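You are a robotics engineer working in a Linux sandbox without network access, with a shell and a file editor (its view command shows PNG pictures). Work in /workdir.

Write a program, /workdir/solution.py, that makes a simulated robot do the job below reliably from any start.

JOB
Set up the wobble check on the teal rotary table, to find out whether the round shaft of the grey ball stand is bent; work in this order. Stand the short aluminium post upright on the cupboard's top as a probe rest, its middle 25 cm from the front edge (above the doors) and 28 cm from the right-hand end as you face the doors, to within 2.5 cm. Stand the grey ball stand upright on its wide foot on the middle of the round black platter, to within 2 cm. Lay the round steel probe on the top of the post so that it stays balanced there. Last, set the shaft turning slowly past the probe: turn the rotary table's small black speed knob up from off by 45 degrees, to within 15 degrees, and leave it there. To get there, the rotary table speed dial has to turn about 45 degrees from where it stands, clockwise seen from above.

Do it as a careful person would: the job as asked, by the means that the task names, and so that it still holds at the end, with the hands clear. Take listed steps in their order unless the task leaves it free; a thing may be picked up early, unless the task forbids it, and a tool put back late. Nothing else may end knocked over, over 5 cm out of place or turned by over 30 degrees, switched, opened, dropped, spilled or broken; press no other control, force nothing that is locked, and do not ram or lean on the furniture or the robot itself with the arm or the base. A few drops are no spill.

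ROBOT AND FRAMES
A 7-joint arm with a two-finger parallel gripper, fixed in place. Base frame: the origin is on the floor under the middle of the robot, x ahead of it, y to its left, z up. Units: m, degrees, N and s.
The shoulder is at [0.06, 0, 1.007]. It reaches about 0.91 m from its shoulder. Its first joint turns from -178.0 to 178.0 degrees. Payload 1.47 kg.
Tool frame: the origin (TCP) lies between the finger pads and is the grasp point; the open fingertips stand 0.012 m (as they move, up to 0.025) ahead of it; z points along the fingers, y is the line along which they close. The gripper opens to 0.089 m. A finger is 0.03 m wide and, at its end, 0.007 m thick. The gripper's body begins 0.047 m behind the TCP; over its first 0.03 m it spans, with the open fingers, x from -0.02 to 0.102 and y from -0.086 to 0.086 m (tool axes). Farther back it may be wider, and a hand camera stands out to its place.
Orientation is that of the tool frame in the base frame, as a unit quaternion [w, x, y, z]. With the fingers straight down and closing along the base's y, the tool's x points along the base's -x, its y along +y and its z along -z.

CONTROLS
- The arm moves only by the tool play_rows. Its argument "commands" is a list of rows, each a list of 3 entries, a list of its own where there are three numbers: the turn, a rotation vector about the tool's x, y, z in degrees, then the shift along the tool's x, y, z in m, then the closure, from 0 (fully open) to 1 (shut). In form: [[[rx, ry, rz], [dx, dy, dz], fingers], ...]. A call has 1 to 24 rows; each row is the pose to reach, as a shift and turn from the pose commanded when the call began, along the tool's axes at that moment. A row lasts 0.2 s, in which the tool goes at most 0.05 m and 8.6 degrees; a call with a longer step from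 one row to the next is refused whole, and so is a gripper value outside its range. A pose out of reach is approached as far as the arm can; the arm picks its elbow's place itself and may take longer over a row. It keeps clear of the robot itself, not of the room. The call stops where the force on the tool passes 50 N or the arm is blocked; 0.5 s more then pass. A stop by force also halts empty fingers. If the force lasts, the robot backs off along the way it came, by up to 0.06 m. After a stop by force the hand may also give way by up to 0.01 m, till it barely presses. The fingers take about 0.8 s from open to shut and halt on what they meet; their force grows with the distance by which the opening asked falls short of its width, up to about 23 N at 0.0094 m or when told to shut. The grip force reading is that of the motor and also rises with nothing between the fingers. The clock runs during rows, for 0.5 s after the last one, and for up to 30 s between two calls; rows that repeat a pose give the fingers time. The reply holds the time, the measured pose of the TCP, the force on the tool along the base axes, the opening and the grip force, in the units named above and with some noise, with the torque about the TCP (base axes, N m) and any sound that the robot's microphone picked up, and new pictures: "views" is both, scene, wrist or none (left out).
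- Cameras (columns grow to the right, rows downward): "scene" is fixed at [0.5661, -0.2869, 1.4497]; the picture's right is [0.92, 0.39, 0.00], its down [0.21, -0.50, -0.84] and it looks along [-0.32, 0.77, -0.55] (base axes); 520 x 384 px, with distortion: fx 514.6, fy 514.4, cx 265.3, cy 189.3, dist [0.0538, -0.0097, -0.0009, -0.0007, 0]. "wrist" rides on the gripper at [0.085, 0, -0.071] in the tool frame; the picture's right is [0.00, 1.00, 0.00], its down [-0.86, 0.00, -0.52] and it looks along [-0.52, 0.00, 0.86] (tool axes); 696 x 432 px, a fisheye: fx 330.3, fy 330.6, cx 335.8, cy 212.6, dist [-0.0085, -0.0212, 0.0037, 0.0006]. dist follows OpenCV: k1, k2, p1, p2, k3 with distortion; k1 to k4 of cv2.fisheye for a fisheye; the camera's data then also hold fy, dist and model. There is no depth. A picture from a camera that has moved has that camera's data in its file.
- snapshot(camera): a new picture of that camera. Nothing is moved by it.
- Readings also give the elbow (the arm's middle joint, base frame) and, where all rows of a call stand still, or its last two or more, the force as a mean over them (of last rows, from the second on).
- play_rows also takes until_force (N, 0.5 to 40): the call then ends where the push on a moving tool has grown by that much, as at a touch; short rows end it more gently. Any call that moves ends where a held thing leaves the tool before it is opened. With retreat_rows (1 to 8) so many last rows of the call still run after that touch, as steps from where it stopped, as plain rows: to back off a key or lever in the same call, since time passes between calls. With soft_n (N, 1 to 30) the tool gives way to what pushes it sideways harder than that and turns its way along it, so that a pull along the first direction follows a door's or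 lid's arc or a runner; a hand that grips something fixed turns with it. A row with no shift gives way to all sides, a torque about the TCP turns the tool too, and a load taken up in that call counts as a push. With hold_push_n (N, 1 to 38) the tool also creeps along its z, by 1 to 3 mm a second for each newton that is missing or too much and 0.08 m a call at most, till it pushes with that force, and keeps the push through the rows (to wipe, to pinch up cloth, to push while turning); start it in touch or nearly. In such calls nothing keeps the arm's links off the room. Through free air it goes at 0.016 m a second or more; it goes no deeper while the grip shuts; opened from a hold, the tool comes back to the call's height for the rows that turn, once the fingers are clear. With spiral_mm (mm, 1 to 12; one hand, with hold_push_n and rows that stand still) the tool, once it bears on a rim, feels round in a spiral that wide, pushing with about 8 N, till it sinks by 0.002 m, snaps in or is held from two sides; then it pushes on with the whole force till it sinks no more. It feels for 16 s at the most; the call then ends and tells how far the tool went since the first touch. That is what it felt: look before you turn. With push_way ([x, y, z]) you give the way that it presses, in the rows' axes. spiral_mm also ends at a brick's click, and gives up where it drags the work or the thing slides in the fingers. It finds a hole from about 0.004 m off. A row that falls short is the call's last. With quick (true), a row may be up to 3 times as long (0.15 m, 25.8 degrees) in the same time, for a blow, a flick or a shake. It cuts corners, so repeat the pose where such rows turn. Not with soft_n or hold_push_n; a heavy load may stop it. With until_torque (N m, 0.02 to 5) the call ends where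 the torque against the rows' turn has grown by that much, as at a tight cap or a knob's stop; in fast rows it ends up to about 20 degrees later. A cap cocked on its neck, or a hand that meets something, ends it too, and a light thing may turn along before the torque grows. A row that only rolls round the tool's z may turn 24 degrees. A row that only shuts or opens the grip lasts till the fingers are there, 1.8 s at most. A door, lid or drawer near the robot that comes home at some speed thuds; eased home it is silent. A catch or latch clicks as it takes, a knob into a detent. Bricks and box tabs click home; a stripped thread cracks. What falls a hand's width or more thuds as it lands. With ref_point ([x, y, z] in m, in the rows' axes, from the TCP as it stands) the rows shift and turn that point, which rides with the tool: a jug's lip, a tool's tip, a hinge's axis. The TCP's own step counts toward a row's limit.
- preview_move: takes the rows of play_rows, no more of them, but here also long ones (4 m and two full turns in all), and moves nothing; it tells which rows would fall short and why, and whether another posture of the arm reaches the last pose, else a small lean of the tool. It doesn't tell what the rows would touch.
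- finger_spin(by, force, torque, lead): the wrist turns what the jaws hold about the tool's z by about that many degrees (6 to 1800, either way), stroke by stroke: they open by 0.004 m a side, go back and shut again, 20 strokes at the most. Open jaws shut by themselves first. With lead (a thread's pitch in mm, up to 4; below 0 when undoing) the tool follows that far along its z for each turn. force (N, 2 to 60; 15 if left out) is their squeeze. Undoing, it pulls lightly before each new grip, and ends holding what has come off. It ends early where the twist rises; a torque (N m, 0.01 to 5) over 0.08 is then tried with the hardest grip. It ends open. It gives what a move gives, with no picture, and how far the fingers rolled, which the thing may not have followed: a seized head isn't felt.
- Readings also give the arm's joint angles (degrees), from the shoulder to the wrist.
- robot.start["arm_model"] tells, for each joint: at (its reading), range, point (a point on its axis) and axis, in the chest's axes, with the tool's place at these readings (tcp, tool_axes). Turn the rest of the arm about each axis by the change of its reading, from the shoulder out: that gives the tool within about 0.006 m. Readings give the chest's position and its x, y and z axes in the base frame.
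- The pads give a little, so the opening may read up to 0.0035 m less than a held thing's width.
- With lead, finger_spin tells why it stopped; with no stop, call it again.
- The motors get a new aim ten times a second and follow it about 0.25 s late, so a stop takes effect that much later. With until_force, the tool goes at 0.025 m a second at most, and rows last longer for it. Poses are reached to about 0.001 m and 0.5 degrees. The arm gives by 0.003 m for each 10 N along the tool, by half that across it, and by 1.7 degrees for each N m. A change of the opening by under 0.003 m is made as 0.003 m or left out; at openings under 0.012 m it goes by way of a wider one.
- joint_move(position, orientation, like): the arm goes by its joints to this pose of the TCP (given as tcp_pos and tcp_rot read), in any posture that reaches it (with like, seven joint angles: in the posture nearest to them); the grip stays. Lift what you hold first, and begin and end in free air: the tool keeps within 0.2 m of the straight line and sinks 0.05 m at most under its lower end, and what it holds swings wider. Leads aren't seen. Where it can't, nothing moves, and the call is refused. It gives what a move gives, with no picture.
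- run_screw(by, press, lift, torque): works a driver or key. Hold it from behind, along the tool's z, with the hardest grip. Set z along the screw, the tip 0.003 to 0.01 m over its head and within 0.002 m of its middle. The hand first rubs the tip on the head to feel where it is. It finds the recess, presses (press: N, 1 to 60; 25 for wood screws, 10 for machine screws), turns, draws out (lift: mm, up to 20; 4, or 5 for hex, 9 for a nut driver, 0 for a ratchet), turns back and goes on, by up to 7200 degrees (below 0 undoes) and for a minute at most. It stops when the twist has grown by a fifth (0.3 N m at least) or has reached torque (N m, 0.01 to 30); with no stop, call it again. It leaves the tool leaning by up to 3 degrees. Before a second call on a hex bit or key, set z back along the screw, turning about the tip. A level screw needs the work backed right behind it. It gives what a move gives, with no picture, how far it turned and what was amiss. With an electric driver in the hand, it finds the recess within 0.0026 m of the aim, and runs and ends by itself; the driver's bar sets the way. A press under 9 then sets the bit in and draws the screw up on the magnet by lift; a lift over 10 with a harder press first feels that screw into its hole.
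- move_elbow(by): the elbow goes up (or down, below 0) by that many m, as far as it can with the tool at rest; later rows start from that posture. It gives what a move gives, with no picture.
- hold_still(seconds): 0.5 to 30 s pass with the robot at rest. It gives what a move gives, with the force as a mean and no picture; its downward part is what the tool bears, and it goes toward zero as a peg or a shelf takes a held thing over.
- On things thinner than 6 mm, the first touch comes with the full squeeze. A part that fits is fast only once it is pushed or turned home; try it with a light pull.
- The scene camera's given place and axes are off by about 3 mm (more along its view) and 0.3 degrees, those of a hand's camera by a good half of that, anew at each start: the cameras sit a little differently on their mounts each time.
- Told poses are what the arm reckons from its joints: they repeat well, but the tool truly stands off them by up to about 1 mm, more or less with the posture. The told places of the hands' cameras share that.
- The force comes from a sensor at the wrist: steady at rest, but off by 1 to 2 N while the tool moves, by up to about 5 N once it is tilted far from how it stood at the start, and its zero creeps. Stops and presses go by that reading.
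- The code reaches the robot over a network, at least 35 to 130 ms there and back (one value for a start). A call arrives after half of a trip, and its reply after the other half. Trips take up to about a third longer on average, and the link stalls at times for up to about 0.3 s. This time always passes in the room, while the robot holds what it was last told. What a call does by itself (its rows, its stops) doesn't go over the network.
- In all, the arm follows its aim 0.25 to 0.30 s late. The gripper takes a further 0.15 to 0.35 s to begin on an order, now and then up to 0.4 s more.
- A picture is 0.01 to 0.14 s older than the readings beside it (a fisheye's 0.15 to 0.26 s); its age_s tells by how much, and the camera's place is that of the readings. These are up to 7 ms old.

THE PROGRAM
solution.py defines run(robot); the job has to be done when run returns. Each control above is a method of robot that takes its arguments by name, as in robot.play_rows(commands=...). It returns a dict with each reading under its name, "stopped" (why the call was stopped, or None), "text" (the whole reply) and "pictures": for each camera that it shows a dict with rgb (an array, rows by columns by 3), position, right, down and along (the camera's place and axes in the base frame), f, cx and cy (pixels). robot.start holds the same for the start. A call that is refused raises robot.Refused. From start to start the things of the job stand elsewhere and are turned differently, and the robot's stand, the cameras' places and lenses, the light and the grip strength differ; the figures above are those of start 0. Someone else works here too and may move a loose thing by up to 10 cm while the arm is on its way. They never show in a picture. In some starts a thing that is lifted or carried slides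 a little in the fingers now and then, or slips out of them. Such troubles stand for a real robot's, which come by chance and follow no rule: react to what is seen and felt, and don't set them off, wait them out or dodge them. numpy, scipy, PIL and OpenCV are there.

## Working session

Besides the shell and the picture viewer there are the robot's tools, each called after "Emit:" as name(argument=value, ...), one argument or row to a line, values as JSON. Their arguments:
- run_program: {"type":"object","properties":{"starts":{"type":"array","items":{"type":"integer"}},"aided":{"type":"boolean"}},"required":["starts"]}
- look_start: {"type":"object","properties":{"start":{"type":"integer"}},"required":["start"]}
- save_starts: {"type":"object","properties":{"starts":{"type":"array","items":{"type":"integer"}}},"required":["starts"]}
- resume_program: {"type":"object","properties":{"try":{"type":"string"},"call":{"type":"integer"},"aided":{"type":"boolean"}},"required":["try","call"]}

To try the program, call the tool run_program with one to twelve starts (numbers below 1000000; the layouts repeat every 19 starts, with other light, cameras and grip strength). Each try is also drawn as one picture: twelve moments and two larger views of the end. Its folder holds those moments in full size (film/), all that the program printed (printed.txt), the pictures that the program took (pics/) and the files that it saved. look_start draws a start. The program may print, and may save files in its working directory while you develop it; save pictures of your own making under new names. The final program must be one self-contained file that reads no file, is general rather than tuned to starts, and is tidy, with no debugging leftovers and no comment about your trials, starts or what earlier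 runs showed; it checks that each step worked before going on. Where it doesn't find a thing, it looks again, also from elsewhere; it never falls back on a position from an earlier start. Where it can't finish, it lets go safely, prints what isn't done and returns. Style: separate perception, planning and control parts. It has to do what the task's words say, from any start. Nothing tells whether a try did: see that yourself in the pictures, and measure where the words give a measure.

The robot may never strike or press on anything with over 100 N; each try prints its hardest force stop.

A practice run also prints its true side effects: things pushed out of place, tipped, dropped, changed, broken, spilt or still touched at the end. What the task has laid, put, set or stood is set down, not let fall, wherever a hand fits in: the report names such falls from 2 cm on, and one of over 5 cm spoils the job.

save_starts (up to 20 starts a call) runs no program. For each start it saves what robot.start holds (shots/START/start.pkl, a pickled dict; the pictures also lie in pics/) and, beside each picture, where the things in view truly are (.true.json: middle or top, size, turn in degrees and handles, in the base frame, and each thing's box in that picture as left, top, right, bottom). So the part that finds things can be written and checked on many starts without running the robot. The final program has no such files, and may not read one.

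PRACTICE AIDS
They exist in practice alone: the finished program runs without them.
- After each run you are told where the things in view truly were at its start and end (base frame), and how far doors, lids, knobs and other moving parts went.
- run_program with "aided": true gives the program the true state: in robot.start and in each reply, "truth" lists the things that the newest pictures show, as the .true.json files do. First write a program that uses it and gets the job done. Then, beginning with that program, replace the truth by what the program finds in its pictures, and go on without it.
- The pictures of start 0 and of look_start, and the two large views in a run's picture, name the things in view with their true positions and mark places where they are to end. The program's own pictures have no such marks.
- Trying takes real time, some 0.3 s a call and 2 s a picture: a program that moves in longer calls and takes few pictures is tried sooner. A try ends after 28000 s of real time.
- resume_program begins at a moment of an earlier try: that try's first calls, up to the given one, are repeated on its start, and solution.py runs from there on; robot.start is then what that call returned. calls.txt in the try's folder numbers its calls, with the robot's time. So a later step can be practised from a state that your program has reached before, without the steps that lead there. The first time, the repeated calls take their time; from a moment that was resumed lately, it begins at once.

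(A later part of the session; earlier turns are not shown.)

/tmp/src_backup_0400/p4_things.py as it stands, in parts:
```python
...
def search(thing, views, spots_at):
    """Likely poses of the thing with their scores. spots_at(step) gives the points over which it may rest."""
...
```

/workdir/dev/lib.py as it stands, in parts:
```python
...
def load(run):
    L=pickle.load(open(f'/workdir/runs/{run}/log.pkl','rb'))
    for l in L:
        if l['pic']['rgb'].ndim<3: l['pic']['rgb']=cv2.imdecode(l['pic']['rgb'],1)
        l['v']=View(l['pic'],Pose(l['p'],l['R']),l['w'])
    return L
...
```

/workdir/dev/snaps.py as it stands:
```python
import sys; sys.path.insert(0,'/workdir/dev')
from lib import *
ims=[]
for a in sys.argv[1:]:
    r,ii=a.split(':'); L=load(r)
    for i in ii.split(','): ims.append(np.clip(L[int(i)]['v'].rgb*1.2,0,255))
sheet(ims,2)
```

View /workdir/runs/032_start2004/film.png

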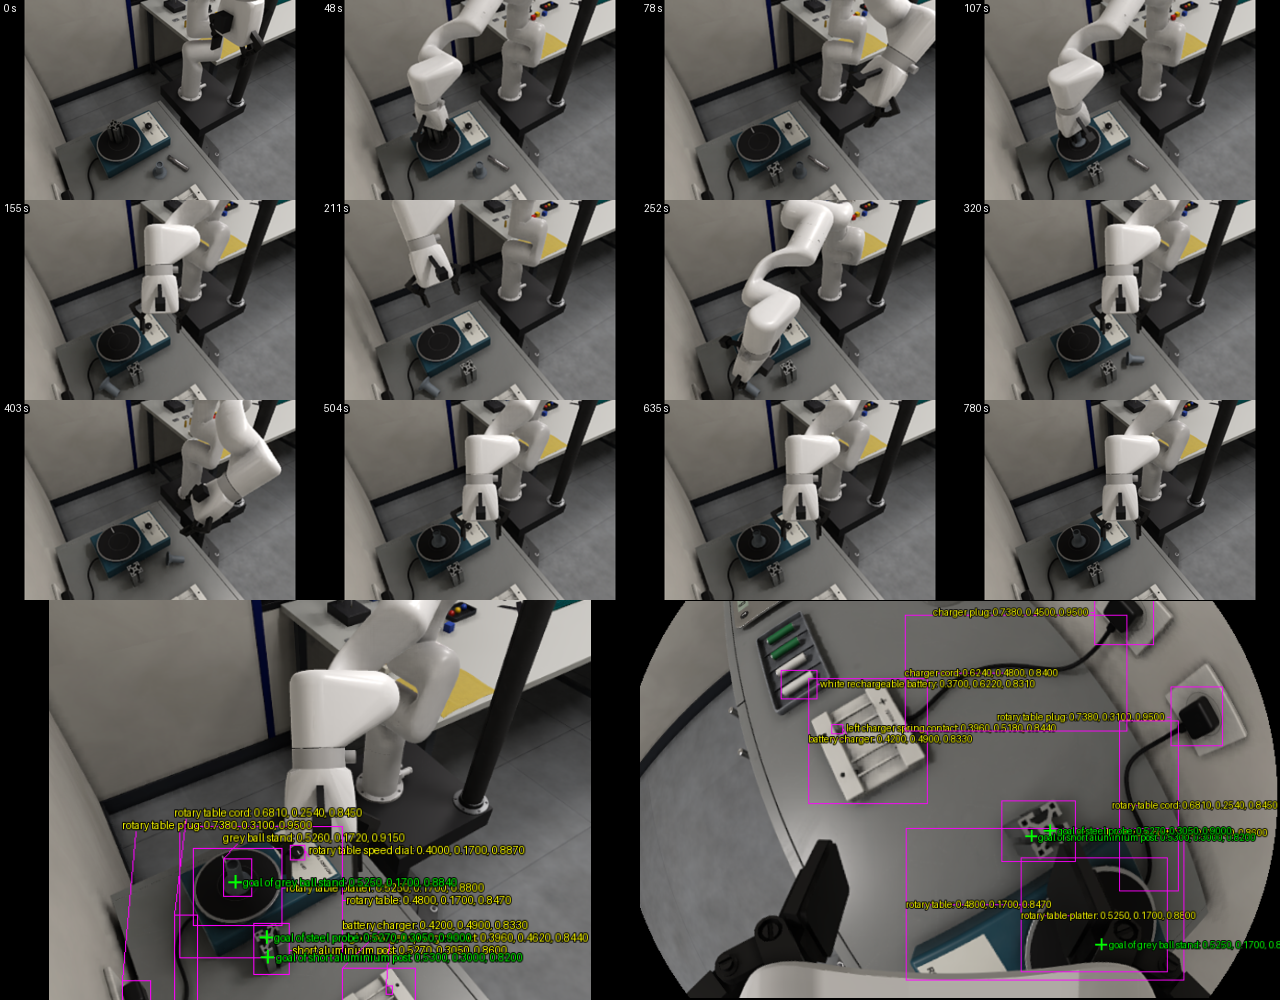

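```bash
cd /workdir; grep -n "^4[6-9] \|^5[0-6] " runs/032_start2004/log.txt | cut -c1-230; sed -n 48,56p runs/032_start2004/calls.txt | cut -c1-400; python3 dev/snaps.py 032_start2004:7,10,11,13
```

```text
61:46 rise_to<carry<put<bring t114.5 p[0.5259,0.17,0.9968] a[100.0,-0.0,0.0] F[-0.1,0.0,-0.5] w0.0392 q[33,4,-13,107,1,69,-81]   
62:47 rise_to<views_from<survey<work t115.7 p[0.5257,0.1699,1.0768] a[100.0,-0.0,0.0] F[-0.2,-0.4,-0.5] w0.0392 q[32,4,-12,95,1,82,-80]   
63:48 set_opening<views_from<survey<work t117.3 p[0.5257,0.1699,1.0763] a[100.0,-0.0,0.0] F[-0.2,-0.2,-0.4] w0.0887 q[32,4,-12,95,1,82,-80]   
64:49 fly<views_from<survey<work<_w t121.3 p[0.303,0.3906,1.1367] a[-0.0,38.0,-0.0] F[-0.3,-0.1,0.0] w0.0887 q[47,-17,24,115,-31,70,78]  thud 
65:50 SNAP 10 view<views_from<survey<work<_w 
66:51 fly<views_from<survey<work<_w t125.5 p[0.486,0.1822,1.1108] a[90.0,30.0,-0.0] F[0.1,-0.2,0.0] w0.0887 q[34,-11,-23,110,26,75,-84]  thud, thud 
67:52 SNAP 11 view<views_from<survey<work<_w 
75:53 fly<views_from<survey<work<_w t143.6 p[0.3263,0.1705,1.0676] a[-0.0,35.0,0.0] F[0.0,0.0,0.2] w0.0887 q[98,-64,-26,149,-58,89,84]   
76:54 SNAP 12 view<views_from<survey<work<_w 
77:55 fly<views_from<survey<work<_w t147.4 p[0.4359,0.3232,1.0455] a[60.0,40.0,0.0] F[0.0,0.0,-0.1] w0.0887 q[6,-22,29,136,50,34,-58]   
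78:56 SNAP 13 view<views_from<survey<work<_w 
48 117.3 s play_rows
49 121.3 s joint_move
50 121.4 s snapshot
51 125.5 s joint_move
52 125.6 s snapshot
53 143.6 s joint_move
54 143.8 s snapshot
55 147.4 s joint_move
56 147.6 s snapshot
```

View /workdir/dev/a.png

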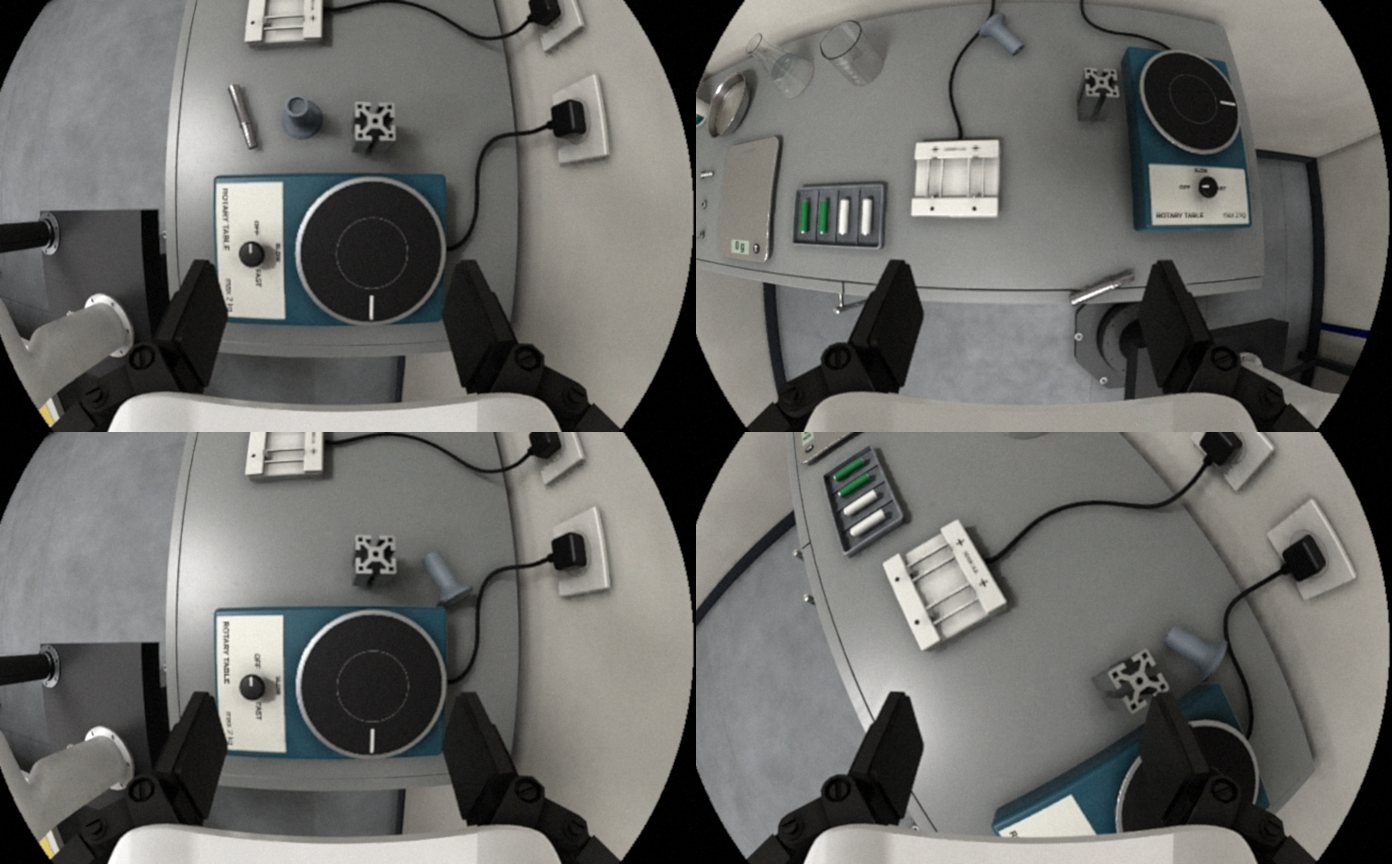

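```bash
cd /workdir; cat > solution.py <<'E'
import numpy as np, cv2
def run(robot):
    ims=[]
    def note(tag,r):
        t={x['name']:x for x in r.get('truth') or []}.get('grey ball stand')
        print(tag, r.get('tcp_pos'), r.get('width'), r.get('ft_force'), t and (t['centre'],t['tilt']))
    def snap(tag):
        r=robot.snapshot(camera='wrist'); note(tag,r); ims.append(r['pictures']['wrist']['rgb'])
    snap('held')
    for w in (0.0316,0.0396):
        note('open',robot.play_rows(commands=[[[0,0,0],[0,0,0],1-w/0.089]])); snap('opened')
    note('rise',robot.play_rows(commands=[[[0,0,0],[0,0,-0.014*k],1-0.0396/0.089] for k in range(1,6)])); snap('risen')
    cv2.imwrite('m.png',np.vstack([np.hstack(ims[:2]),np.hstack(ims[2:])])[:,:,::-1])
E
```

```text
(no output)
```

Emit:
resume_program(
  try="032_start2004",
  call=43,
  aided=true,
)

```text
start 2004: the program ran to its end; ended at 115 s after 7 calls; force stops 0; side effects: peg is still touched; picture: runs/033_start2004/film.png
truly, at the start (base frame, m): short aluminium post middle [0.522, 0.154, 0.924], turned -53.0 degrees; side cupboard top top [0.506, 0.67, 0.82], turned -90.0 degrees; grey ball stand middle [0.446, 0.327, 0.851], turned 107.0 degrees; platter top top [0.525, 0.17, 0.884], turned 180.0 degrees; steel probe middle [0.371, 0.333, 0.828], turned 110.0 degrees; short post top top [0.522, 0.154, 0.964], turned -65.0 degrees; rotary table speed dial middle [0.4, 0.17, 0.887], turned to 0.0 degrees (shut 0.0, open 180.0)
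truly, at the end (base frame, m): short aluminium post middle [0.527, 0.304, 0.86], turned 0.0 degrees; grey ball stand middle [0.519, 0.17, 0.986], turned 76.0 degrees; platter top top [0.525, 0.17, 0.884], turned 180.0 degrees; steel probe middle [0.371, 0.333, 0.828], turned 110.0 degrees; short post top top [0.527, 0.304, 0.9], turned -12.0 degrees; rotary table speed dial middle [0.4, 0.17, 0.887], turned to 0.0 degrees (shut 0.0, open 180.0); rotary table platter middle [0.525, 0.17, 0.88], turned to -0.2 degrees (shut 0.0, open 360.0); rotary table middle [0.48, 0.17, 0.847], turned 180.0 degrees; rotary table cord middle [0.681, 0.254, 0.845]; rotary table plug middle [0.738, 0.31, 0.95], turned -90.0 degrees; right charger spring contact middle [0.396, 0.462, 0.844], slid to -0.0 (shut 0.0, open 0.003); battery charger middle [0.42, 0.49, 0.833], turned 180.0 degrees
truly, parts that move: rotary table speed dial turns from 0 (shut) to 180 (open) degrees: 0 at the start, 0 to 0 on the way, 0 at the end; rotary table platter turns from 0 (shut) to 360 (open) degrees: 0 at the start, -0.2 to 0 on the way, -0.2 at the end; right charger spring contact slides from 0 (shut) to 3 (open) mm: -0 at the start, -0 to -0 on the way, -0 at the end
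held None None None ([0.526, 0.172, 0.915], 0)
open [0.5258, 0.1701, 0.9265] 0.0311 [0.0, 0.0, -0.3] ([0.523, 0.171, 0.916], 1)
opened None None None ([0.523, 0.171, 0.916], 1)
open [0.5258, 0.1701, 0.9264] 0.0392 [0.0, -0.1, -0.4] ([0.519, 0.17, 0.916], 1)
opened None None None ([0.519, 0.17, 0.916], 1)
rise [0.5257, 0.1696, 0.9965] 0.0392 [0.1, 0.1, -0.5] ([0.519, 0.17, 0.986], 1)
risen None None None ([0.519, 0.17, 0.986], 1)
```

View /workdir/runs/033_start2004/m.png

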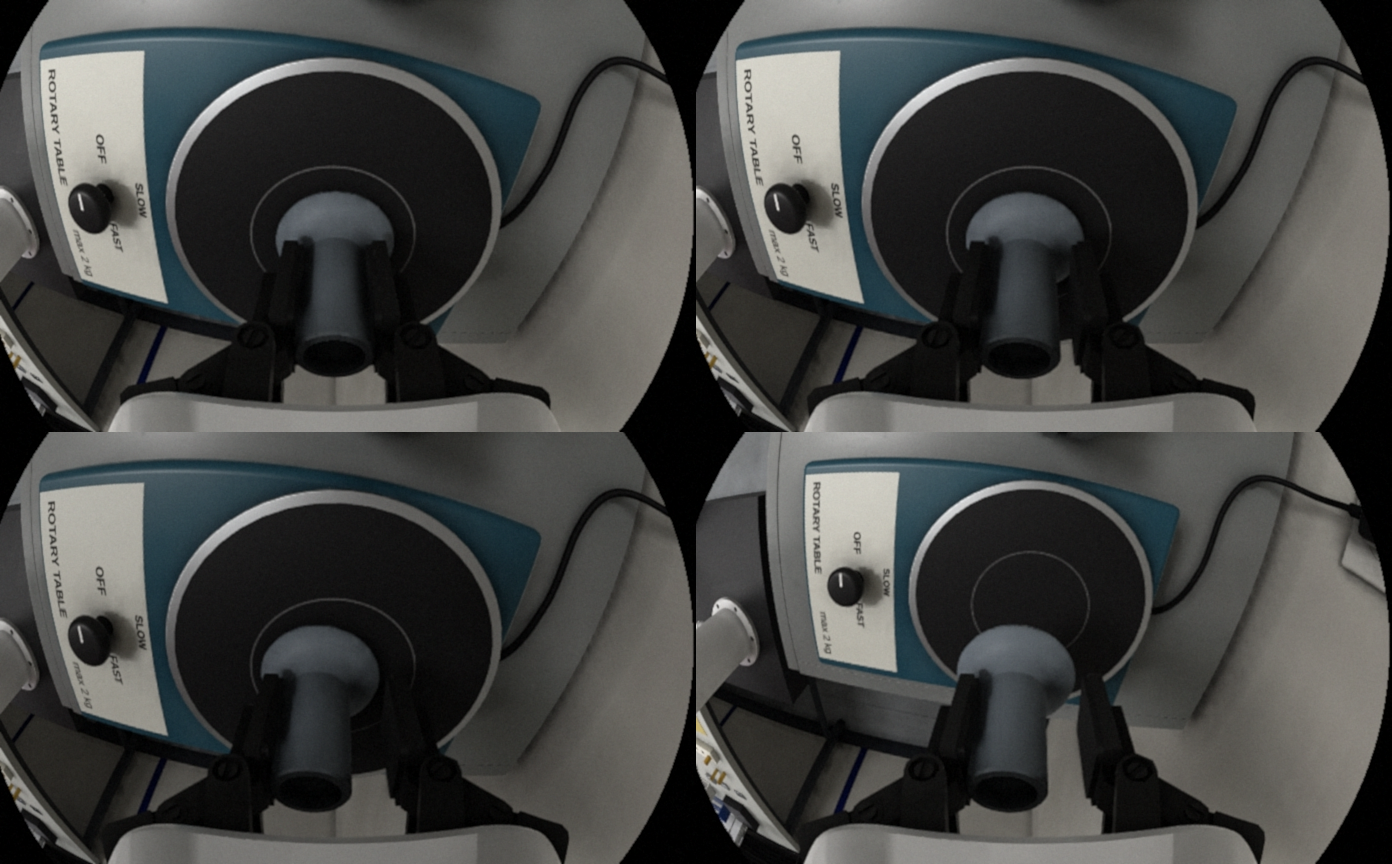

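```bash
cd /workdir; python3 - <<'E'
import re,glob,numpy as np
# force after release + rise vs. later, for the stand, in all logged runs
rows=[]
for f in sorted(glob.glob('runs/*/log.txt')):
    L=open(f).read().split('\n')
    for i,l in enumerate(L):
        if 'close_on<take' in l:
            m=re.search(r' w([\d.]+)',l)
            if m: rows.append((f.split('/')[1],float(m[1])))
w=np.array([r[1] for r in rows]); s=w[(w>0.02)&(w<0.03)]; print(len(s)); print(np.unique(s.round(4),return_counts=True))
E
```

```text
164
(array([0.0251, 0.0252, 0.0253, 0.0254, 0.0255, 0.0256, 0.0257, 0.0258,
       0.0259]), array([11, 31, 14,  5, 47, 36, 18,  1,  1]))
```

```bash
cd /workdir; head -5 runs/032_start2004/log.txt | cut -c1-200; grep "table\|corner" runs/032_start2004/log.txt | head -3; grep -h "      table" runs/0[1-3]*/log.txt | sed 's/.*table \[//; s/\].*//' | awk '{print int(($3-0.884)*1000+100.5)-100}' | sort -n | uniq -c | tr '\n' ';'; cat > /tmp/exp_head.py <<'E'
import numpy as np, cv2
def run(robot):
    st={'w':0.0}
    def truth():
        r=robot.snapshot(camera='wrist'); t={x['name']:x for x in r.get('truth') or []}.get('grey ball stand'); return t and (t['centre'],t['tilt'])
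    def go(tag,w=None,d=(0,0,0),n=1,rz=0,look=True,**o):
        if w is not None: st['w']=w
        r=robot.play_rows(commands=[[[0,0,rz*k/n],[x*k/n for x in d],1-st['w']/0.089] for k in range(1,n+1)],**o)
        if look: print(tag,r['tcp_pos'],r['width'],r['ft_force'],'STOP' if r['stopped'] else '',truth())
        return r
E
cat /tmp/exp_head.py - > solution.py <<'E'
    go('o1',0.0316,look=False); go('o2',0.0396)
    go('close',0.0); go('o1',0.0316,look=False); go('o2',0.0396)
    go('down',d=(0,0,0.004),n=4,until_force=5.0); go('up',d=(0,0,-0.008),n=2)
    go('down',d=(0,0,0.012),n=8,until_force=12.0); go('up',d=(0,0,-0.012),n=2)
E
```

```text
1 fly<views_from<learn_bench<survey<work t10.4 p[0.4356,0.1998,1.0825] a[-82.0,25.0,-0.0] F[-0.1,0.0,0.0] w0.0887 q[34,-1,6,100,-21,95,123]   
2 SNAP 0 view<views_from<learn_bench<survey<work 
3 fly<views_from<learn_bench<survey<work t12.6 p[0.3238,0.1782,1.075] a[-2.0,35.0,0.0] F[0.0,0.2,0.0] w0.0887 q[96,-60,-24,147,-56,88,85]   
4 SNAP 1 view<views_from<learn_bench<survey<work 
5 fly<views_from<learn_bench<survey<work t14.8 p[0.3065,0.3987,1.144] a[-2.0,38.0,0.0] F[-0.1,0.1,-0.1] w0.0887 q[46,-14,25,111,-32,72,80]   
      table [0.5255 0.1699 0.8786] -0.1 mount [ 0.0006  0.0007 -0.0012 -0.0593  0.0377  0.0898]
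      corner [0.2762 0.0214 0.8146] -0.1 goal [0.5267 0.3009 0.8146]
      4 -5;      5 -4;      4 -3;     15 -2;     14 -1;     14 0;     15 1;      8 2;      4 3;      1 4;      2 5;
```

Emit:
resume_program(
  try="032_start2004",
  call=43,
  aided=true,
)

```text
start 2004: the program ran to its end; ended at 124 s after 16 calls; force stops 0; side effects: none; picture: runs/034_start2004/film.png
truly, at the start (base frame, m): short aluminium post middle [0.522, 0.154, 0.924], turned -53.0 degrees; side cupboard top top [0.506, 0.67, 0.82], turned -90.0 degrees; grey ball stand middle [0.446, 0.327, 0.851], turned 107.0 degrees; platter top top [0.525, 0.17, 0.884], turned 180.0 degrees; steel probe middle [0.371, 0.333, 0.828], turned 110.0 degrees; short post top top [0.522, 0.154, 0.964], turned -65.0 degrees; rotary table speed dial middle [0.4, 0.17, 0.887], turned to 0.0 degrees (shut 0.0, open 180.0)
truly, at the end (base frame, m): short aluminium post middle [0.527, 0.304, 0.86], turned 0.0 degrees; grey ball stand middle [0.526, 0.171, 0.915], turned 75.0 degrees; platter top top [0.525, 0.17, 0.884], turned 180.0 degrees; steel probe middle [0.371, 0.333, 0.828], turned 110.0 degrees; short post top top [0.527, 0.304, 0.9], turned -12.0 degrees; rotary table speed dial middle [0.4, 0.17, 0.887], turned to 0.0 degrees (shut 0.0, open 180.0); rotary table platter middle [0.525, 0.17, 0.88], turned to -0.2 degrees (shut 0.0, open 360.0); rotary table middle [0.48, 0.17, 0.847], turned 180.0 degrees; rotary table cord middle [0.681, 0.254, 0.845]; rotary table plug middle [0.738, 0.31, 0.95], turned -90.0 degrees; right charger spring contact middle [0.396, 0.462, 0.844], slid to -0.0 (shut 0.0, open 0.003); battery charger middle [0.42, 0.49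, 0.833], turned 180.0 degrees
truly, parts that move: rotary table speed dial turns from 0 (shut) to 180 (open) degrees: 0 at the start, 0 to 0 on the way, 0 at the end; rotary table platter turns from 0 (shut) to 360 (open) degrees: -0.2 at the start, -0.2 to -0.2 on the way, -0.2 at the end; right charger spring contact slides from 0 (shut) to 3 (open) mm: -0 at the start, -0 to -0 on the way, -0 at the end
o2 [0.5258, 0.1701, 0.9263] 0.0392 [-0.1, -0.1, -0.2]  ([0.519, 0.17, 0.916], 1)
close [0.5258, 0.17, 0.9263] 0.0252 [0.2, -0.1, 0.1]  ([0.526, 0.171, 0.915], 0)
o2 [0.5258, 0.1701, 0.9263] 0.0392 [0.0, -0.2, 0.0]  ([0.526, 0.171, 0.915], 0)
down [0.526, 0.1702, 0.9229] 0.0392 [0.0, -0.4, 0.2]  ([0.526, 0.171, 0.915], 0)
up [0.5258, 0.1701, 0.9302] 0.0392 [0.0, -0.1, -0.2]  ([0.526, 0.171, 0.915], 0)
down [0.5258, 0.1696, 0.9182] 0.0392 [0.0, 0.0, 0.1]  ([0.526, 0.171, 0.915], 0)
up [0.5259, 0.1695, 0.9305] 0.0392 [-0.1, -0.1, -0.2]  ([0.526, 0.171, 0.915], 0)
```

```bash
cd /workdir; cat /tmp/exp_head.py - > solution.py <<'E'
    from scipy.spatial.transform import Rotation as R
    rng=np.random.default_rng(1)
    r=go('s',0.0544,look=False); out=[]
    def to(r,p,rz=0,n=3):
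        w,x,y,z=r['tcp_rot']; A=R.from_quat([x,y,z,w]).as_matrix()
        return go('',d=tuple(float(v) for v in (np.array(p)-r['tcp_pos'])@A),n=n,rz=rz,look=False)
    c=truth()[0]
    for k in range(60):
        h=[0.0117,0.0095,0.017,0.022][k%4]; off=rng.normal(0,0.0012,2)
        r=to(r,[c[0]+off[0],c[1]+off[1],0.851+h],rz=(0 if k==0 else float(rng.uniform(3,9))*(1 if k<10 or 30<=k<50 else -1)))
        r=go('',0.0,look=False); w=r['width']
        r=go('',d=(0,0,-0.01),n=2,look=False); r=go('',d=(0,0,0.0105),n=3,look=False)
        r=go('',w+0.006,look=False); r=go('',w+0.014,look=False); r=go('',0.0544,look=False)
        c,t=truth(); d=np.hypot(c[0]-r['tcp_pos'][0],c[1]-r['tcp_pos'][1])
        out.append(f"{h*1000:.0f}:{w*1e4:.0f}/{d*1000:.0f}"+('!' if d>0.007 else ''))
        if d>0.007:
            r=go('',0.0,look=False); r=go('',0.0544,look=False); c,t=truth(); out[-1]+=f">{1000*np.hypot(c[0]-r['tcp_pos'][0],c[1]-r['tcp_pos'][1]):.0f}"
    print(' '.join(out))
E
```

```text
(no output)
```

Emit:
resume_program(
  try="032_start2004",
  call=36,
  aided=true,
)

```text
start 2004: the program ran to its end; ended at 659 s after 488 calls; force stops 0; side effects: none; picture: runs/035_start2004/film.png
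truly, at the start (base frame, m): short aluminium post middle [0.522, 0.154, 0.924], turned -53.0 degrees; side cupboard top top [0.506, 0.67, 0.82], turned -90.0 degrees; grey ball stand middle [0.446, 0.327, 0.851], turned 107.0 degrees; platter top top [0.525, 0.17, 0.884], turned 180.0 degrees; steel probe middle [0.371, 0.333, 0.828], turned 110.0 degrees; short post top top [0.522, 0.154, 0.964], turned -65.0 degrees; rotary table speed dial middle [0.4, 0.17, 0.887], turned to 0.0 degrees (shut 0.0, open 180.0)
truly, at the end (base frame, m): short aluminium post middle [0.532, 0.303, 0.86], turned -3.0 degrees; grey ball stand middle [0.447, 0.338, 0.851], turned 112.0 degrees; platter top top [0.525, 0.17, 0.884], turned 180.0 degrees; steel probe middle [0.371, 0.333, 0.828], turned 110.0 degrees; short post top top [0.532, 0.303, 0.9], turned -15.0 degrees; rotary table speed dial middle [0.4, 0.17, 0.887], turned to 0.0 degrees (shut 0.0, open 180.0); right charger spring contact middle [0.396, 0.462, 0.844], slid to -0.0 (shut 0.0, open 0.003); battery charger middle [0.42, 0.49, 0.833], turned 180.0 degrees; rotary table middle [0.48, 0.17, 0.847], turned 180.0 degrees; rotary table platter middle [0.525, 0.17, 0.88], turned to -0.1 degrees (shut 0.0, open 360.0); left charger spring contact middle [0.396, 0.518, 0.844], slid to -0.0 (shut 0.0, open 0.003); charger cord middle [0.624, 0.48, 0.84]; rotary table cord middle [0.681, 0.254, 0.845]; rotary table plug middle [0.738, 0.31, 0.95], turned -90.0 degrees; lab beaker middle [0.62, 0.67, 0.867], turned -90.0 degrees
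truly, parts that move: rotary table speed dial turns from 0 (shut) to 180 (open) degrees: 0 at the start, 0 to 0 on the way, 0 at the end; rotary table platter turns from 0 (shut) to 360 (open) degrees: 0 at the start, -0.1 to 0 on the way, -0.1 at the end; right charger spring contact slides from 0 (shut) to 3 (open) mm: -0 at the start, -0 to -0 on the way, -0 at the end; right side cupboard door turns from 0 (shut) to 108 (open) degrees: 0 at the start, 0 to 0 on the way, 0 at the end; left charger spring contact slides from 0 (shut) to 3 (open) mm: -0 at the start, -0 to -0 on the way, -0 at the end
12:256/14!>1 10:256/1 17:256/1 22:252/1 12:256/1 10:256/1 17:252/1 22:256/0 12:256/4 10:252/1 17:256/3 22:252/3 12:256/14!>2 10:256/1 17:252/1 22:256/1 12:256/2 10:256/2 17:256/1 22:252/1 12:256/1 10:256/1 17:252/2 22:256/2 12:256/0 10:252/1 17:256/1 22:256/1 12:256/1 10:256/1 17:256/1 22:252/0 12:256/4 10:256/1 17:256/1 22:256/1 12:252/2 10:256/0 17:256/1 22:252/1 12:256/1 10:256/3 17:252/0 22:256/0 12:256/0 10:256/1 17:256/1 22:256/1 12:252/1 10:252/1 17:252/1 22:256/0 12:256/3 10:252/2 17:256/0 22:252/1 12:256/1 10:256/1 17:256/1 22:256/1
```

```bash
cd /workdir; grep -v "preview\|fly<\|      table\|corner" runs/032_start2003/log.txt | cut -c1-150 | grep -B3 -A1 "post slipped"; python3 - <<'E'
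import re,glob
for f in sorted(glob.glob('runs/*/log.txt')):
    last=None; p=None
    for l in open(f):
        m=re.search(r' p(\[.*?\]) a(\[.*?\])',l)
        if m and ('carry' in l or 'drop' in l or 'take' in l): p=m[1]+m[2]
        m=re.search(r' P(\[.*?\])/(\S+)/(\S+)',l)
        if m:
            t=float(m[3]); k=round(t/90)
            if last is not None and k!=last[0]: print(f.split('/')[1],'from',last[1],'to',m[0],'hand',p)
            last=(k,m[0])
E
```

```text
15 set_opening<close_on<take<bring t49.1 p[0.4968,0.2185,0.9348] a[107.0,0.0,0.0] F[0.1,-0.2,0.2] w0.04 q[40,6,-14,116,2,59,-81]   
16 rise_to<carry<put<bring t50.3 p[0.4969,0.2182,0.9763] a[107.0,-0.0,-0.0] F[0.0,0.1,-1.2] w0.04 q[40,3,-13,112,1,65,-81]   
17 move<carry<put<bring t52.6 p[0.5239,0.3499,0.9764] a[90.0,-0.0,0.0] F[0.1,0.2,-0.1] w0.0297 q[48,22,-13,87,5,72,-56] STOP stopped in row 9: the hel
Trouble: the post slipped out of the fingers.
18 set_opening<release<let_go<work t54.0 p[0.524,0.3499,0.9766] a[90.0,-0.0,0.0] F[0.3,0.1,0.0] w0.0352 q[48,22,-13,87,5,72,-56]   
--
60 set_opening<close_on<take<bring t150.4 p[0.5827,0.3806,0.8513] a[-31.0,45.0,0.0] F[-1.3,2.1,-2.5] w0.04 q[44,38,6,91,-60,58,116]   
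61 rise_to<carry<put<bring t152.2 p[0.5822,0.3806,0.9341] a[-31.0,45.0,-0.0] F[-1.4,1.9,-4.0] w0.04 q[44,31,7,89,-55,64,108]   
62 move<carry<put<bring t156.8 p[0.5341,0.3657,0.935] a[83.0,-23.0,-0.0] F[0.2,2.0,-1.2] w0.0 q[30,48,28,55,-33,101,-31] STOP stopped in row 20: the h
Trouble: the post slipped out of the fingers.
63 set_opening<release<let_go<work t158.0 p[0.5341,0.3658,0.935] a[83.0,-23.0,-0.0] F[0.2,1.7,-0.8] w0.0059 q[30,48,28,55,-33,101,-31]   
009_start19 from  P[0.509,0.29,0.924]/97/0 to  P[0.511,0.413,0.84]/93/90 hand [0.5255,0.4007,0.977][105.0,0.0,-0.0]
009_start19 from  P[0.393,0.481,0.84]/153/90 to  P[0.525,0.401,0.86]/-45/0 hand [0.5171,0.4068,0.9403][135.0,-40.0,-0.0]
009_start25 from  P[0.513,0.244,0.924]/-17/0 to  P[0.489,0.383,0.84]/17/90 hand [0.5267,0.3502,0.9765][90.0,-0.0,-0.0]
009_start25 from  P[0.441,0.359,0.84]/18/90 to  P[0.526,0.35,0.86]/-120/0 hand [0.5176,0.3553,0.9411][150.0,-50.0,-0.0]
012_start23 from  P[0.527,0.255,0.924]/-138/0 to  P[0.533,0.359,0.84]/-66/90 hand [0.5268,0.3371,0.9755][84.0,-0.0,0.0]
012_start23 from  P[0.533,0.359,0.84]/-66/90 to  P[0.527,0.349,0.86]/-90/0 hand [0.5268,0.3347,0.9668][90.0,60.0,-0.0]
012_start25 from  P[0.513,0.244,0.924]/-17/0 to  P[0.586,0.374,0.84]/32/90 hand [0.5271,0.3496,0.9755][90.0,-0.0,0.0]
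012_start27 from  P[0.497,0.219,0.924]/-72/0 to  P[0.519,0.369,0.84]/-119/90 hand [0.528,0.3497,0.977][90.0,-0.0,-0.0]
012_start27 from  P[0.519,0.369,0.84]/-119/90 to  P[0.528,0.348,0.86]/180/0 hand [0.5125,0.349,0.968][0.0,60.0,-0.0]
012_start29 from  P[0.519,0.277,0.924]/84/0 to  P[0.525,0.413,0.84]/116/90 hand [0.528,0.3509,0.9758][90.0,0.0,0.0]
012_start29 from  P[0.61,0.399,0.84]/-30/90 to  P[0.527,0.352,0.86]/-60/0 hand [0.5239,0.3577,0.9395][120.0,-30.0,-0.0]
012_start31 from  P[0.522,0.246,0.924]/132/0 to  P[0.589,0.419,0.84]/3/90 hand [0.5267,0.3527,0.9743][90.0,-0.0,-0.0]
012_start31 from  P[0.338,0.46,0.84]/90/90 to  P[0.527,0.349,0.86]/0/0 hand [0.5254,0.3408,0.9513][90.0,50.0,-0.0]
012_start37 from  P[0.531,0.31,0.924]/171/0 to  P[0.506,0.413,0.84]/-180/90 hand [0.5267,0.4016,0.9761][105.0,0.0,0.0]
012_start37 from  P[0.517,0.481,0.84]/-120/90 to  P[0.526,0.402,0.86]/45/0 hand [0.5179,0.4094,0.9526][135.0,-45.0,-0.0]
```

```bash
cd /workdir; ls runs/012_start23 runs/032_start2003; cat > /tmp/q.py <<'E'
import pickle,sys
for r in '009_start19 009_start25 012_start23 012_start25 012_start27 012_start29 012_start31 012_start37'.split():
    try: L=pickle.load(open(f'/workdir/runs/{r}/log.pkl','rb'))
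    except Exception as e: print(r,'nolog'); continue
    last=None; print(r)
    for l in L:
        t=l['truth']; p=t.get('short aluminium post'); q=t.get('short post top')
        s=(p and (p['centre'],round(p['yaw']),p['tilt']), q and {k:v for k,v in q.items() if k in('top','centre','tilt')})
        if s!=last: print('    ',l['n'],s)
        last=s
print(L[-1]['truth']['short aluminium post'],L[-1]['truth']['short post top'])
E
python3 /tmp/q.py
```

```text
runs/012_start23:
calls.txt
film
film.png
log.pkl
log.txt
pics
printed.txt
solution.py

runs/032_start2003:
calls.txt
film
film.png
log.pkl
log.txt
pics
printed.txt
solution.py
009_start19
     2 (([0.509, 0.29, 0.924], 97, 0), {'top': [0.509, 0.29, 0.964]})
     23 (([0.511, 0.413, 0.84], 93, 90), {'top': [0.504, 0.453, 0.84]})
     48 (([0.393, 0.481, 0.84], 153, 90), {'top': [0.353, 0.481, 0.84]})
     73 (([0.525, 0.401, 0.86], -45, 0), {'top': [0.525, 0.401, 0.9]})
009_start25
     2 (([0.513, 0.244, 0.924], -17, 0), {'top': [0.513, 0.244, 0.964]})
     23 (([0.489, 0.383, 0.84], 17, 90), {'top': [0.477, 0.421, 0.84]})
     30 (([0.441, 0.359, 0.84], 18, 90), {'top': [0.429, 0.397, 0.84]})
     60 (([0.526, 0.35, 0.86], -120, 0), {'top': [0.526, 0.35, 0.9]})
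012_start23
     2 (([0.527, 0.255, 0.924], -138, 0), {'top': [0.527, 0.255, 0.964]})
     23 (([0.533, 0.359, 0.84], -66, 90), {'top': [0.523, 0.398, 0.84]})
     45 (([0.527, 0.349, 0.86], -90, 0), {'top': [0.527, 0.349, 0.9]})
     62 (([0.528, 0.349, 0.86], -90, 0), {'top': [0.528, 0.349, 0.9]})
012_start25
     2 (([0.513, 0.244, 0.924], -17, 0), {'top': [0.513, 0.244, 0.964]})
     23 (([0.586, 0.374, 0.84], 32, 90), {'top': [0.589, 0.414, 0.84]})
012_start27
     2 (([0.497, 0.219, 0.924], -72, 0), {'top': [0.497, 0.219, 0.964]})
     23 (([0.519, 0.369, 0.84], -119, 90), {'top': [0.515, 0.409, 0.84]})
     81 (([0.528, 0.348, 0.86], 180, 0), {'top': [0.528, 0.348, 0.9]})
     98 (([0.528, 0.349, 0.86], 180, 0), {'top': [0.528, 0.349, 0.9]})
012_start29
     2 (([0.519, 0.277, 0.924], 84, 0), {'top': [0.519, 0.277, 0.964]})
     23 (([0.525, 0.413, 0.84], 116, 90), {'top': [0.538, 0.451, 0.84]})
     46 (([0.61, 0.399, 0.84], -30, 90), {'top': [0.575, 0.419, 0.84]})
     72 (([0.527, 0.352, 0.86], -60, 0), {'top': [0.527, 0.352, 0.9]})
     130 (([0.527, 0.351, 0.86], -60, 0), {'top': [0.527, 0.351, 0.9]})
     152 (([0.531, 0.351, 0.86], -62, 0), {'top': [0.531, 0.351, 0.9]})
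012_start31
     2 (([0.522, 0.246, 0.924], 132, 0), {'top': [0.522, 0.246, 0.964]})
     23 (([0.589, 0.419, 0.84], 3, 90), {'top': [0.587, 0.459, 0.84]})
     113 (([0.338, 0.46, 0.84], 90, 90), {'top': [0.298, 0.46, 0.84]})
     138 (([0.527, 0.349, 0.86], 0, 0), {'top': [0.527, 0.349, 0.9]})
     155 (([0.528, 0.348, 0.86], -1, 0), {'top': [0.528, 0.348, 0.9]})
     226 (([0.528, 0.349, 0.86], -1, 0), {'top': [0.528, 0.349, 0.9]})
012_start37
     2 (([0.531, 0.31, 0.924], 171, 0), {'top': [0.531, 0.31, 0.964]})
     23 (([0.506, 0.413, 0.84], -180, 90), {'top': [0.506, 0.453, 0.84]})
     45 (([0.517, 0.481, 0.84], -120, 90), {'top': [0.482, 0.501, 0.84]})
     71 (([0.526, 0.402, 0.86], 45, 0), {'top': [0.526, 0.402, 0.9]})
{'name': 'short aluminium post', 'centre': [0.526, 0.402, 0.86], 'size': [0.04, 0.04, 0.08], 'yaw': 45.0, 'tilt': 0, 'foot_top_z': [0.82, 0.9]} {'name': 'short post top', 'top': [0.526, 0.402, 0.9], 'size': [0.036, 0.036], 'yaw': 33.0}
```

```bash
cd /workdir; cat /tmp/exp_head.py - > solution.py <<'E'
    def F(s=1.0):
        r=robot.hold_still(seconds=s); return r['ft_force'][2]
    print(robot.hold_still(seconds=1.0)['text'].split('truth')[0][:600])
    go('s',0.0544,look=False); go('',d=(0,0,-0.006),n=1,look=False)
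    for k in range(8):
        w=go('',0.0,look=False)['width']
        a=go('',d=(0,0,-0.06),n=4,look=False)['ft_force'][2]; l=[F(),F(0.5),F(2)]
        go('',d=(0,0,0.0605),n=20,look=False)
        go('',w+0.006,look=False); go('',w+0.014,look=False)
        b=go('',d=(0,0,-0.012),n=3,look=False)['ft_force'][2]; u=[F(),F(0.5),F(2)]
        go('',d=(0,0,0.0115),n=3,look=False)
        print(a,l,b,u)
E
```

```text
(no output)
```

Emit:
resume_program(
  try="032_start2004",
  call=36,
)

```text
start 2004: the program ran to its end; ended at 284 s after 107 calls; force stops 0; side effects: none; picture: runs/036_start2004/film.png
truly, at the start (base frame, m): short aluminium post middle [0.522, 0.154, 0.924], turned -53.0 degrees; side cupboard top top [0.506, 0.67, 0.82], turned -90.0 degrees; grey ball stand middle [0.446, 0.327, 0.851], turned 107.0 degrees; platter top top [0.525, 0.17, 0.884], turned 180.0 degrees; steel probe middle [0.371, 0.333, 0.828], turned 110.0 degrees; short post top top [0.522, 0.154, 0.964], turned -65.0 degrees; rotary table speed dial middle [0.4, 0.17, 0.887], turned to 0.0 degrees (shut 0.0, open 180.0)
truly, at the end (base frame, m): short aluminium post middle [0.527, 0.304, 0.86], turned 0.0 degrees; grey ball stand middle [0.447, 0.327, 0.851], turned 104.0 degrees; platter top top [0.525, 0.17, 0.884], turned 180.0 degrees; steel probe middle [0.371, 0.333, 0.828], turned 110.0 degrees; short post top top [0.527, 0.304, 0.9], turned -12.0 degrees; rotary table speed dial middle [0.4, 0.17, 0.887], turned to 0.0 degrees (shut 0.0, open 180.0); right charger spring contact middle [0.396, 0.462, 0.844], slid to -0.0 (shut 0.0, open 0.003); rotary table middle [0.48, 0.17, 0.847], turned 180.0 degrees; battery charger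 middle [0.42, 0.49, 0.833], turned 180.0 degrees; rotary table platter middle [0.525, 0.17, 0.88], turned to -0.1 degrees (shut 0.0, open 360.0); charger cord middle [0.624, 0.48, 0.84]; rotary table cord middle [0.681, 0.254, 0.845]; rotary table plug middle [0.738, 0.31, 0.95], turned -90.0 degrees
truly, parts that move: rotary table speed dial turns from 0 (shut) to 180 (open) degrees: 0 at the start, 0 to 0 on the way, 0 at the end; right charger spring contact slides from 0 (shut) to 3 (open) mm: -0 at the start, -0 to -0 on the way, -0 at the end; rotary table platter turns from 0 (shut) to 360 (open) degrees: -0.1 at the start, -0.1 to -0.1 on the way, -0.1 at the end; left charger spring contact slides from 0 (shut) to 3 (open) mm: -0 at the start, -0 to -0 on the way, -0 at the end
clock: 94.5
tcp_pos: [0.4479, 0.3263, 0.8628]
tcp_rot: [-0.003, 0.423, 0.906, -0.001]
ft_force: [-0.1, 0.0, 0.1]
mean force: [-0.1, -0.03, 0.07]
moment: [0.0, -0.01, -0.01]
width: 0.0544
gripper_force: 0.0
joint angles: [45.7, 14.4, -6.0, 117.0, 2.4, 48.9, -91.6]
elbow: [0.1499, 0.084, 1.278]
chest position: [-0.0001, -0.0001, 1.0069]
chest axes: [[1.0, 0.0, 0.0], [0.0, 1.0, 0.0], [0.0, 0.0, 1.0]]
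-0.2 [-0.4, -0.4, -0.3] -0.1 [-0.3, 0.0, -0.2]
-0.5 [-0.4, -0.6, -0.5] 0.0 [-0.1, 0.0, 0.1]
-0.3 [-0.4, -0.4, -0.4] -0.1 [0.0, 0.0, 0.0]
-0.4 [-0.3, -0.3, -0.2] -0.1 [-0.1, -0.1, -0.2]
-0.3 [-0.4, -0.2, -0.4] 0.2 [0.1, 0.0, 0.1]
-0.4 [-0.3, -0.2, -0.3] 0.1 [0.0, 0.0, 0.0]
-0.3 [-0.2, -0.4, -0.4] 0.1 [0.3, 0.1, 0.1]
-0.1 [-0.2, -0.2, -0.2] 0.0 [0.2, 0.2, 0.2]
```

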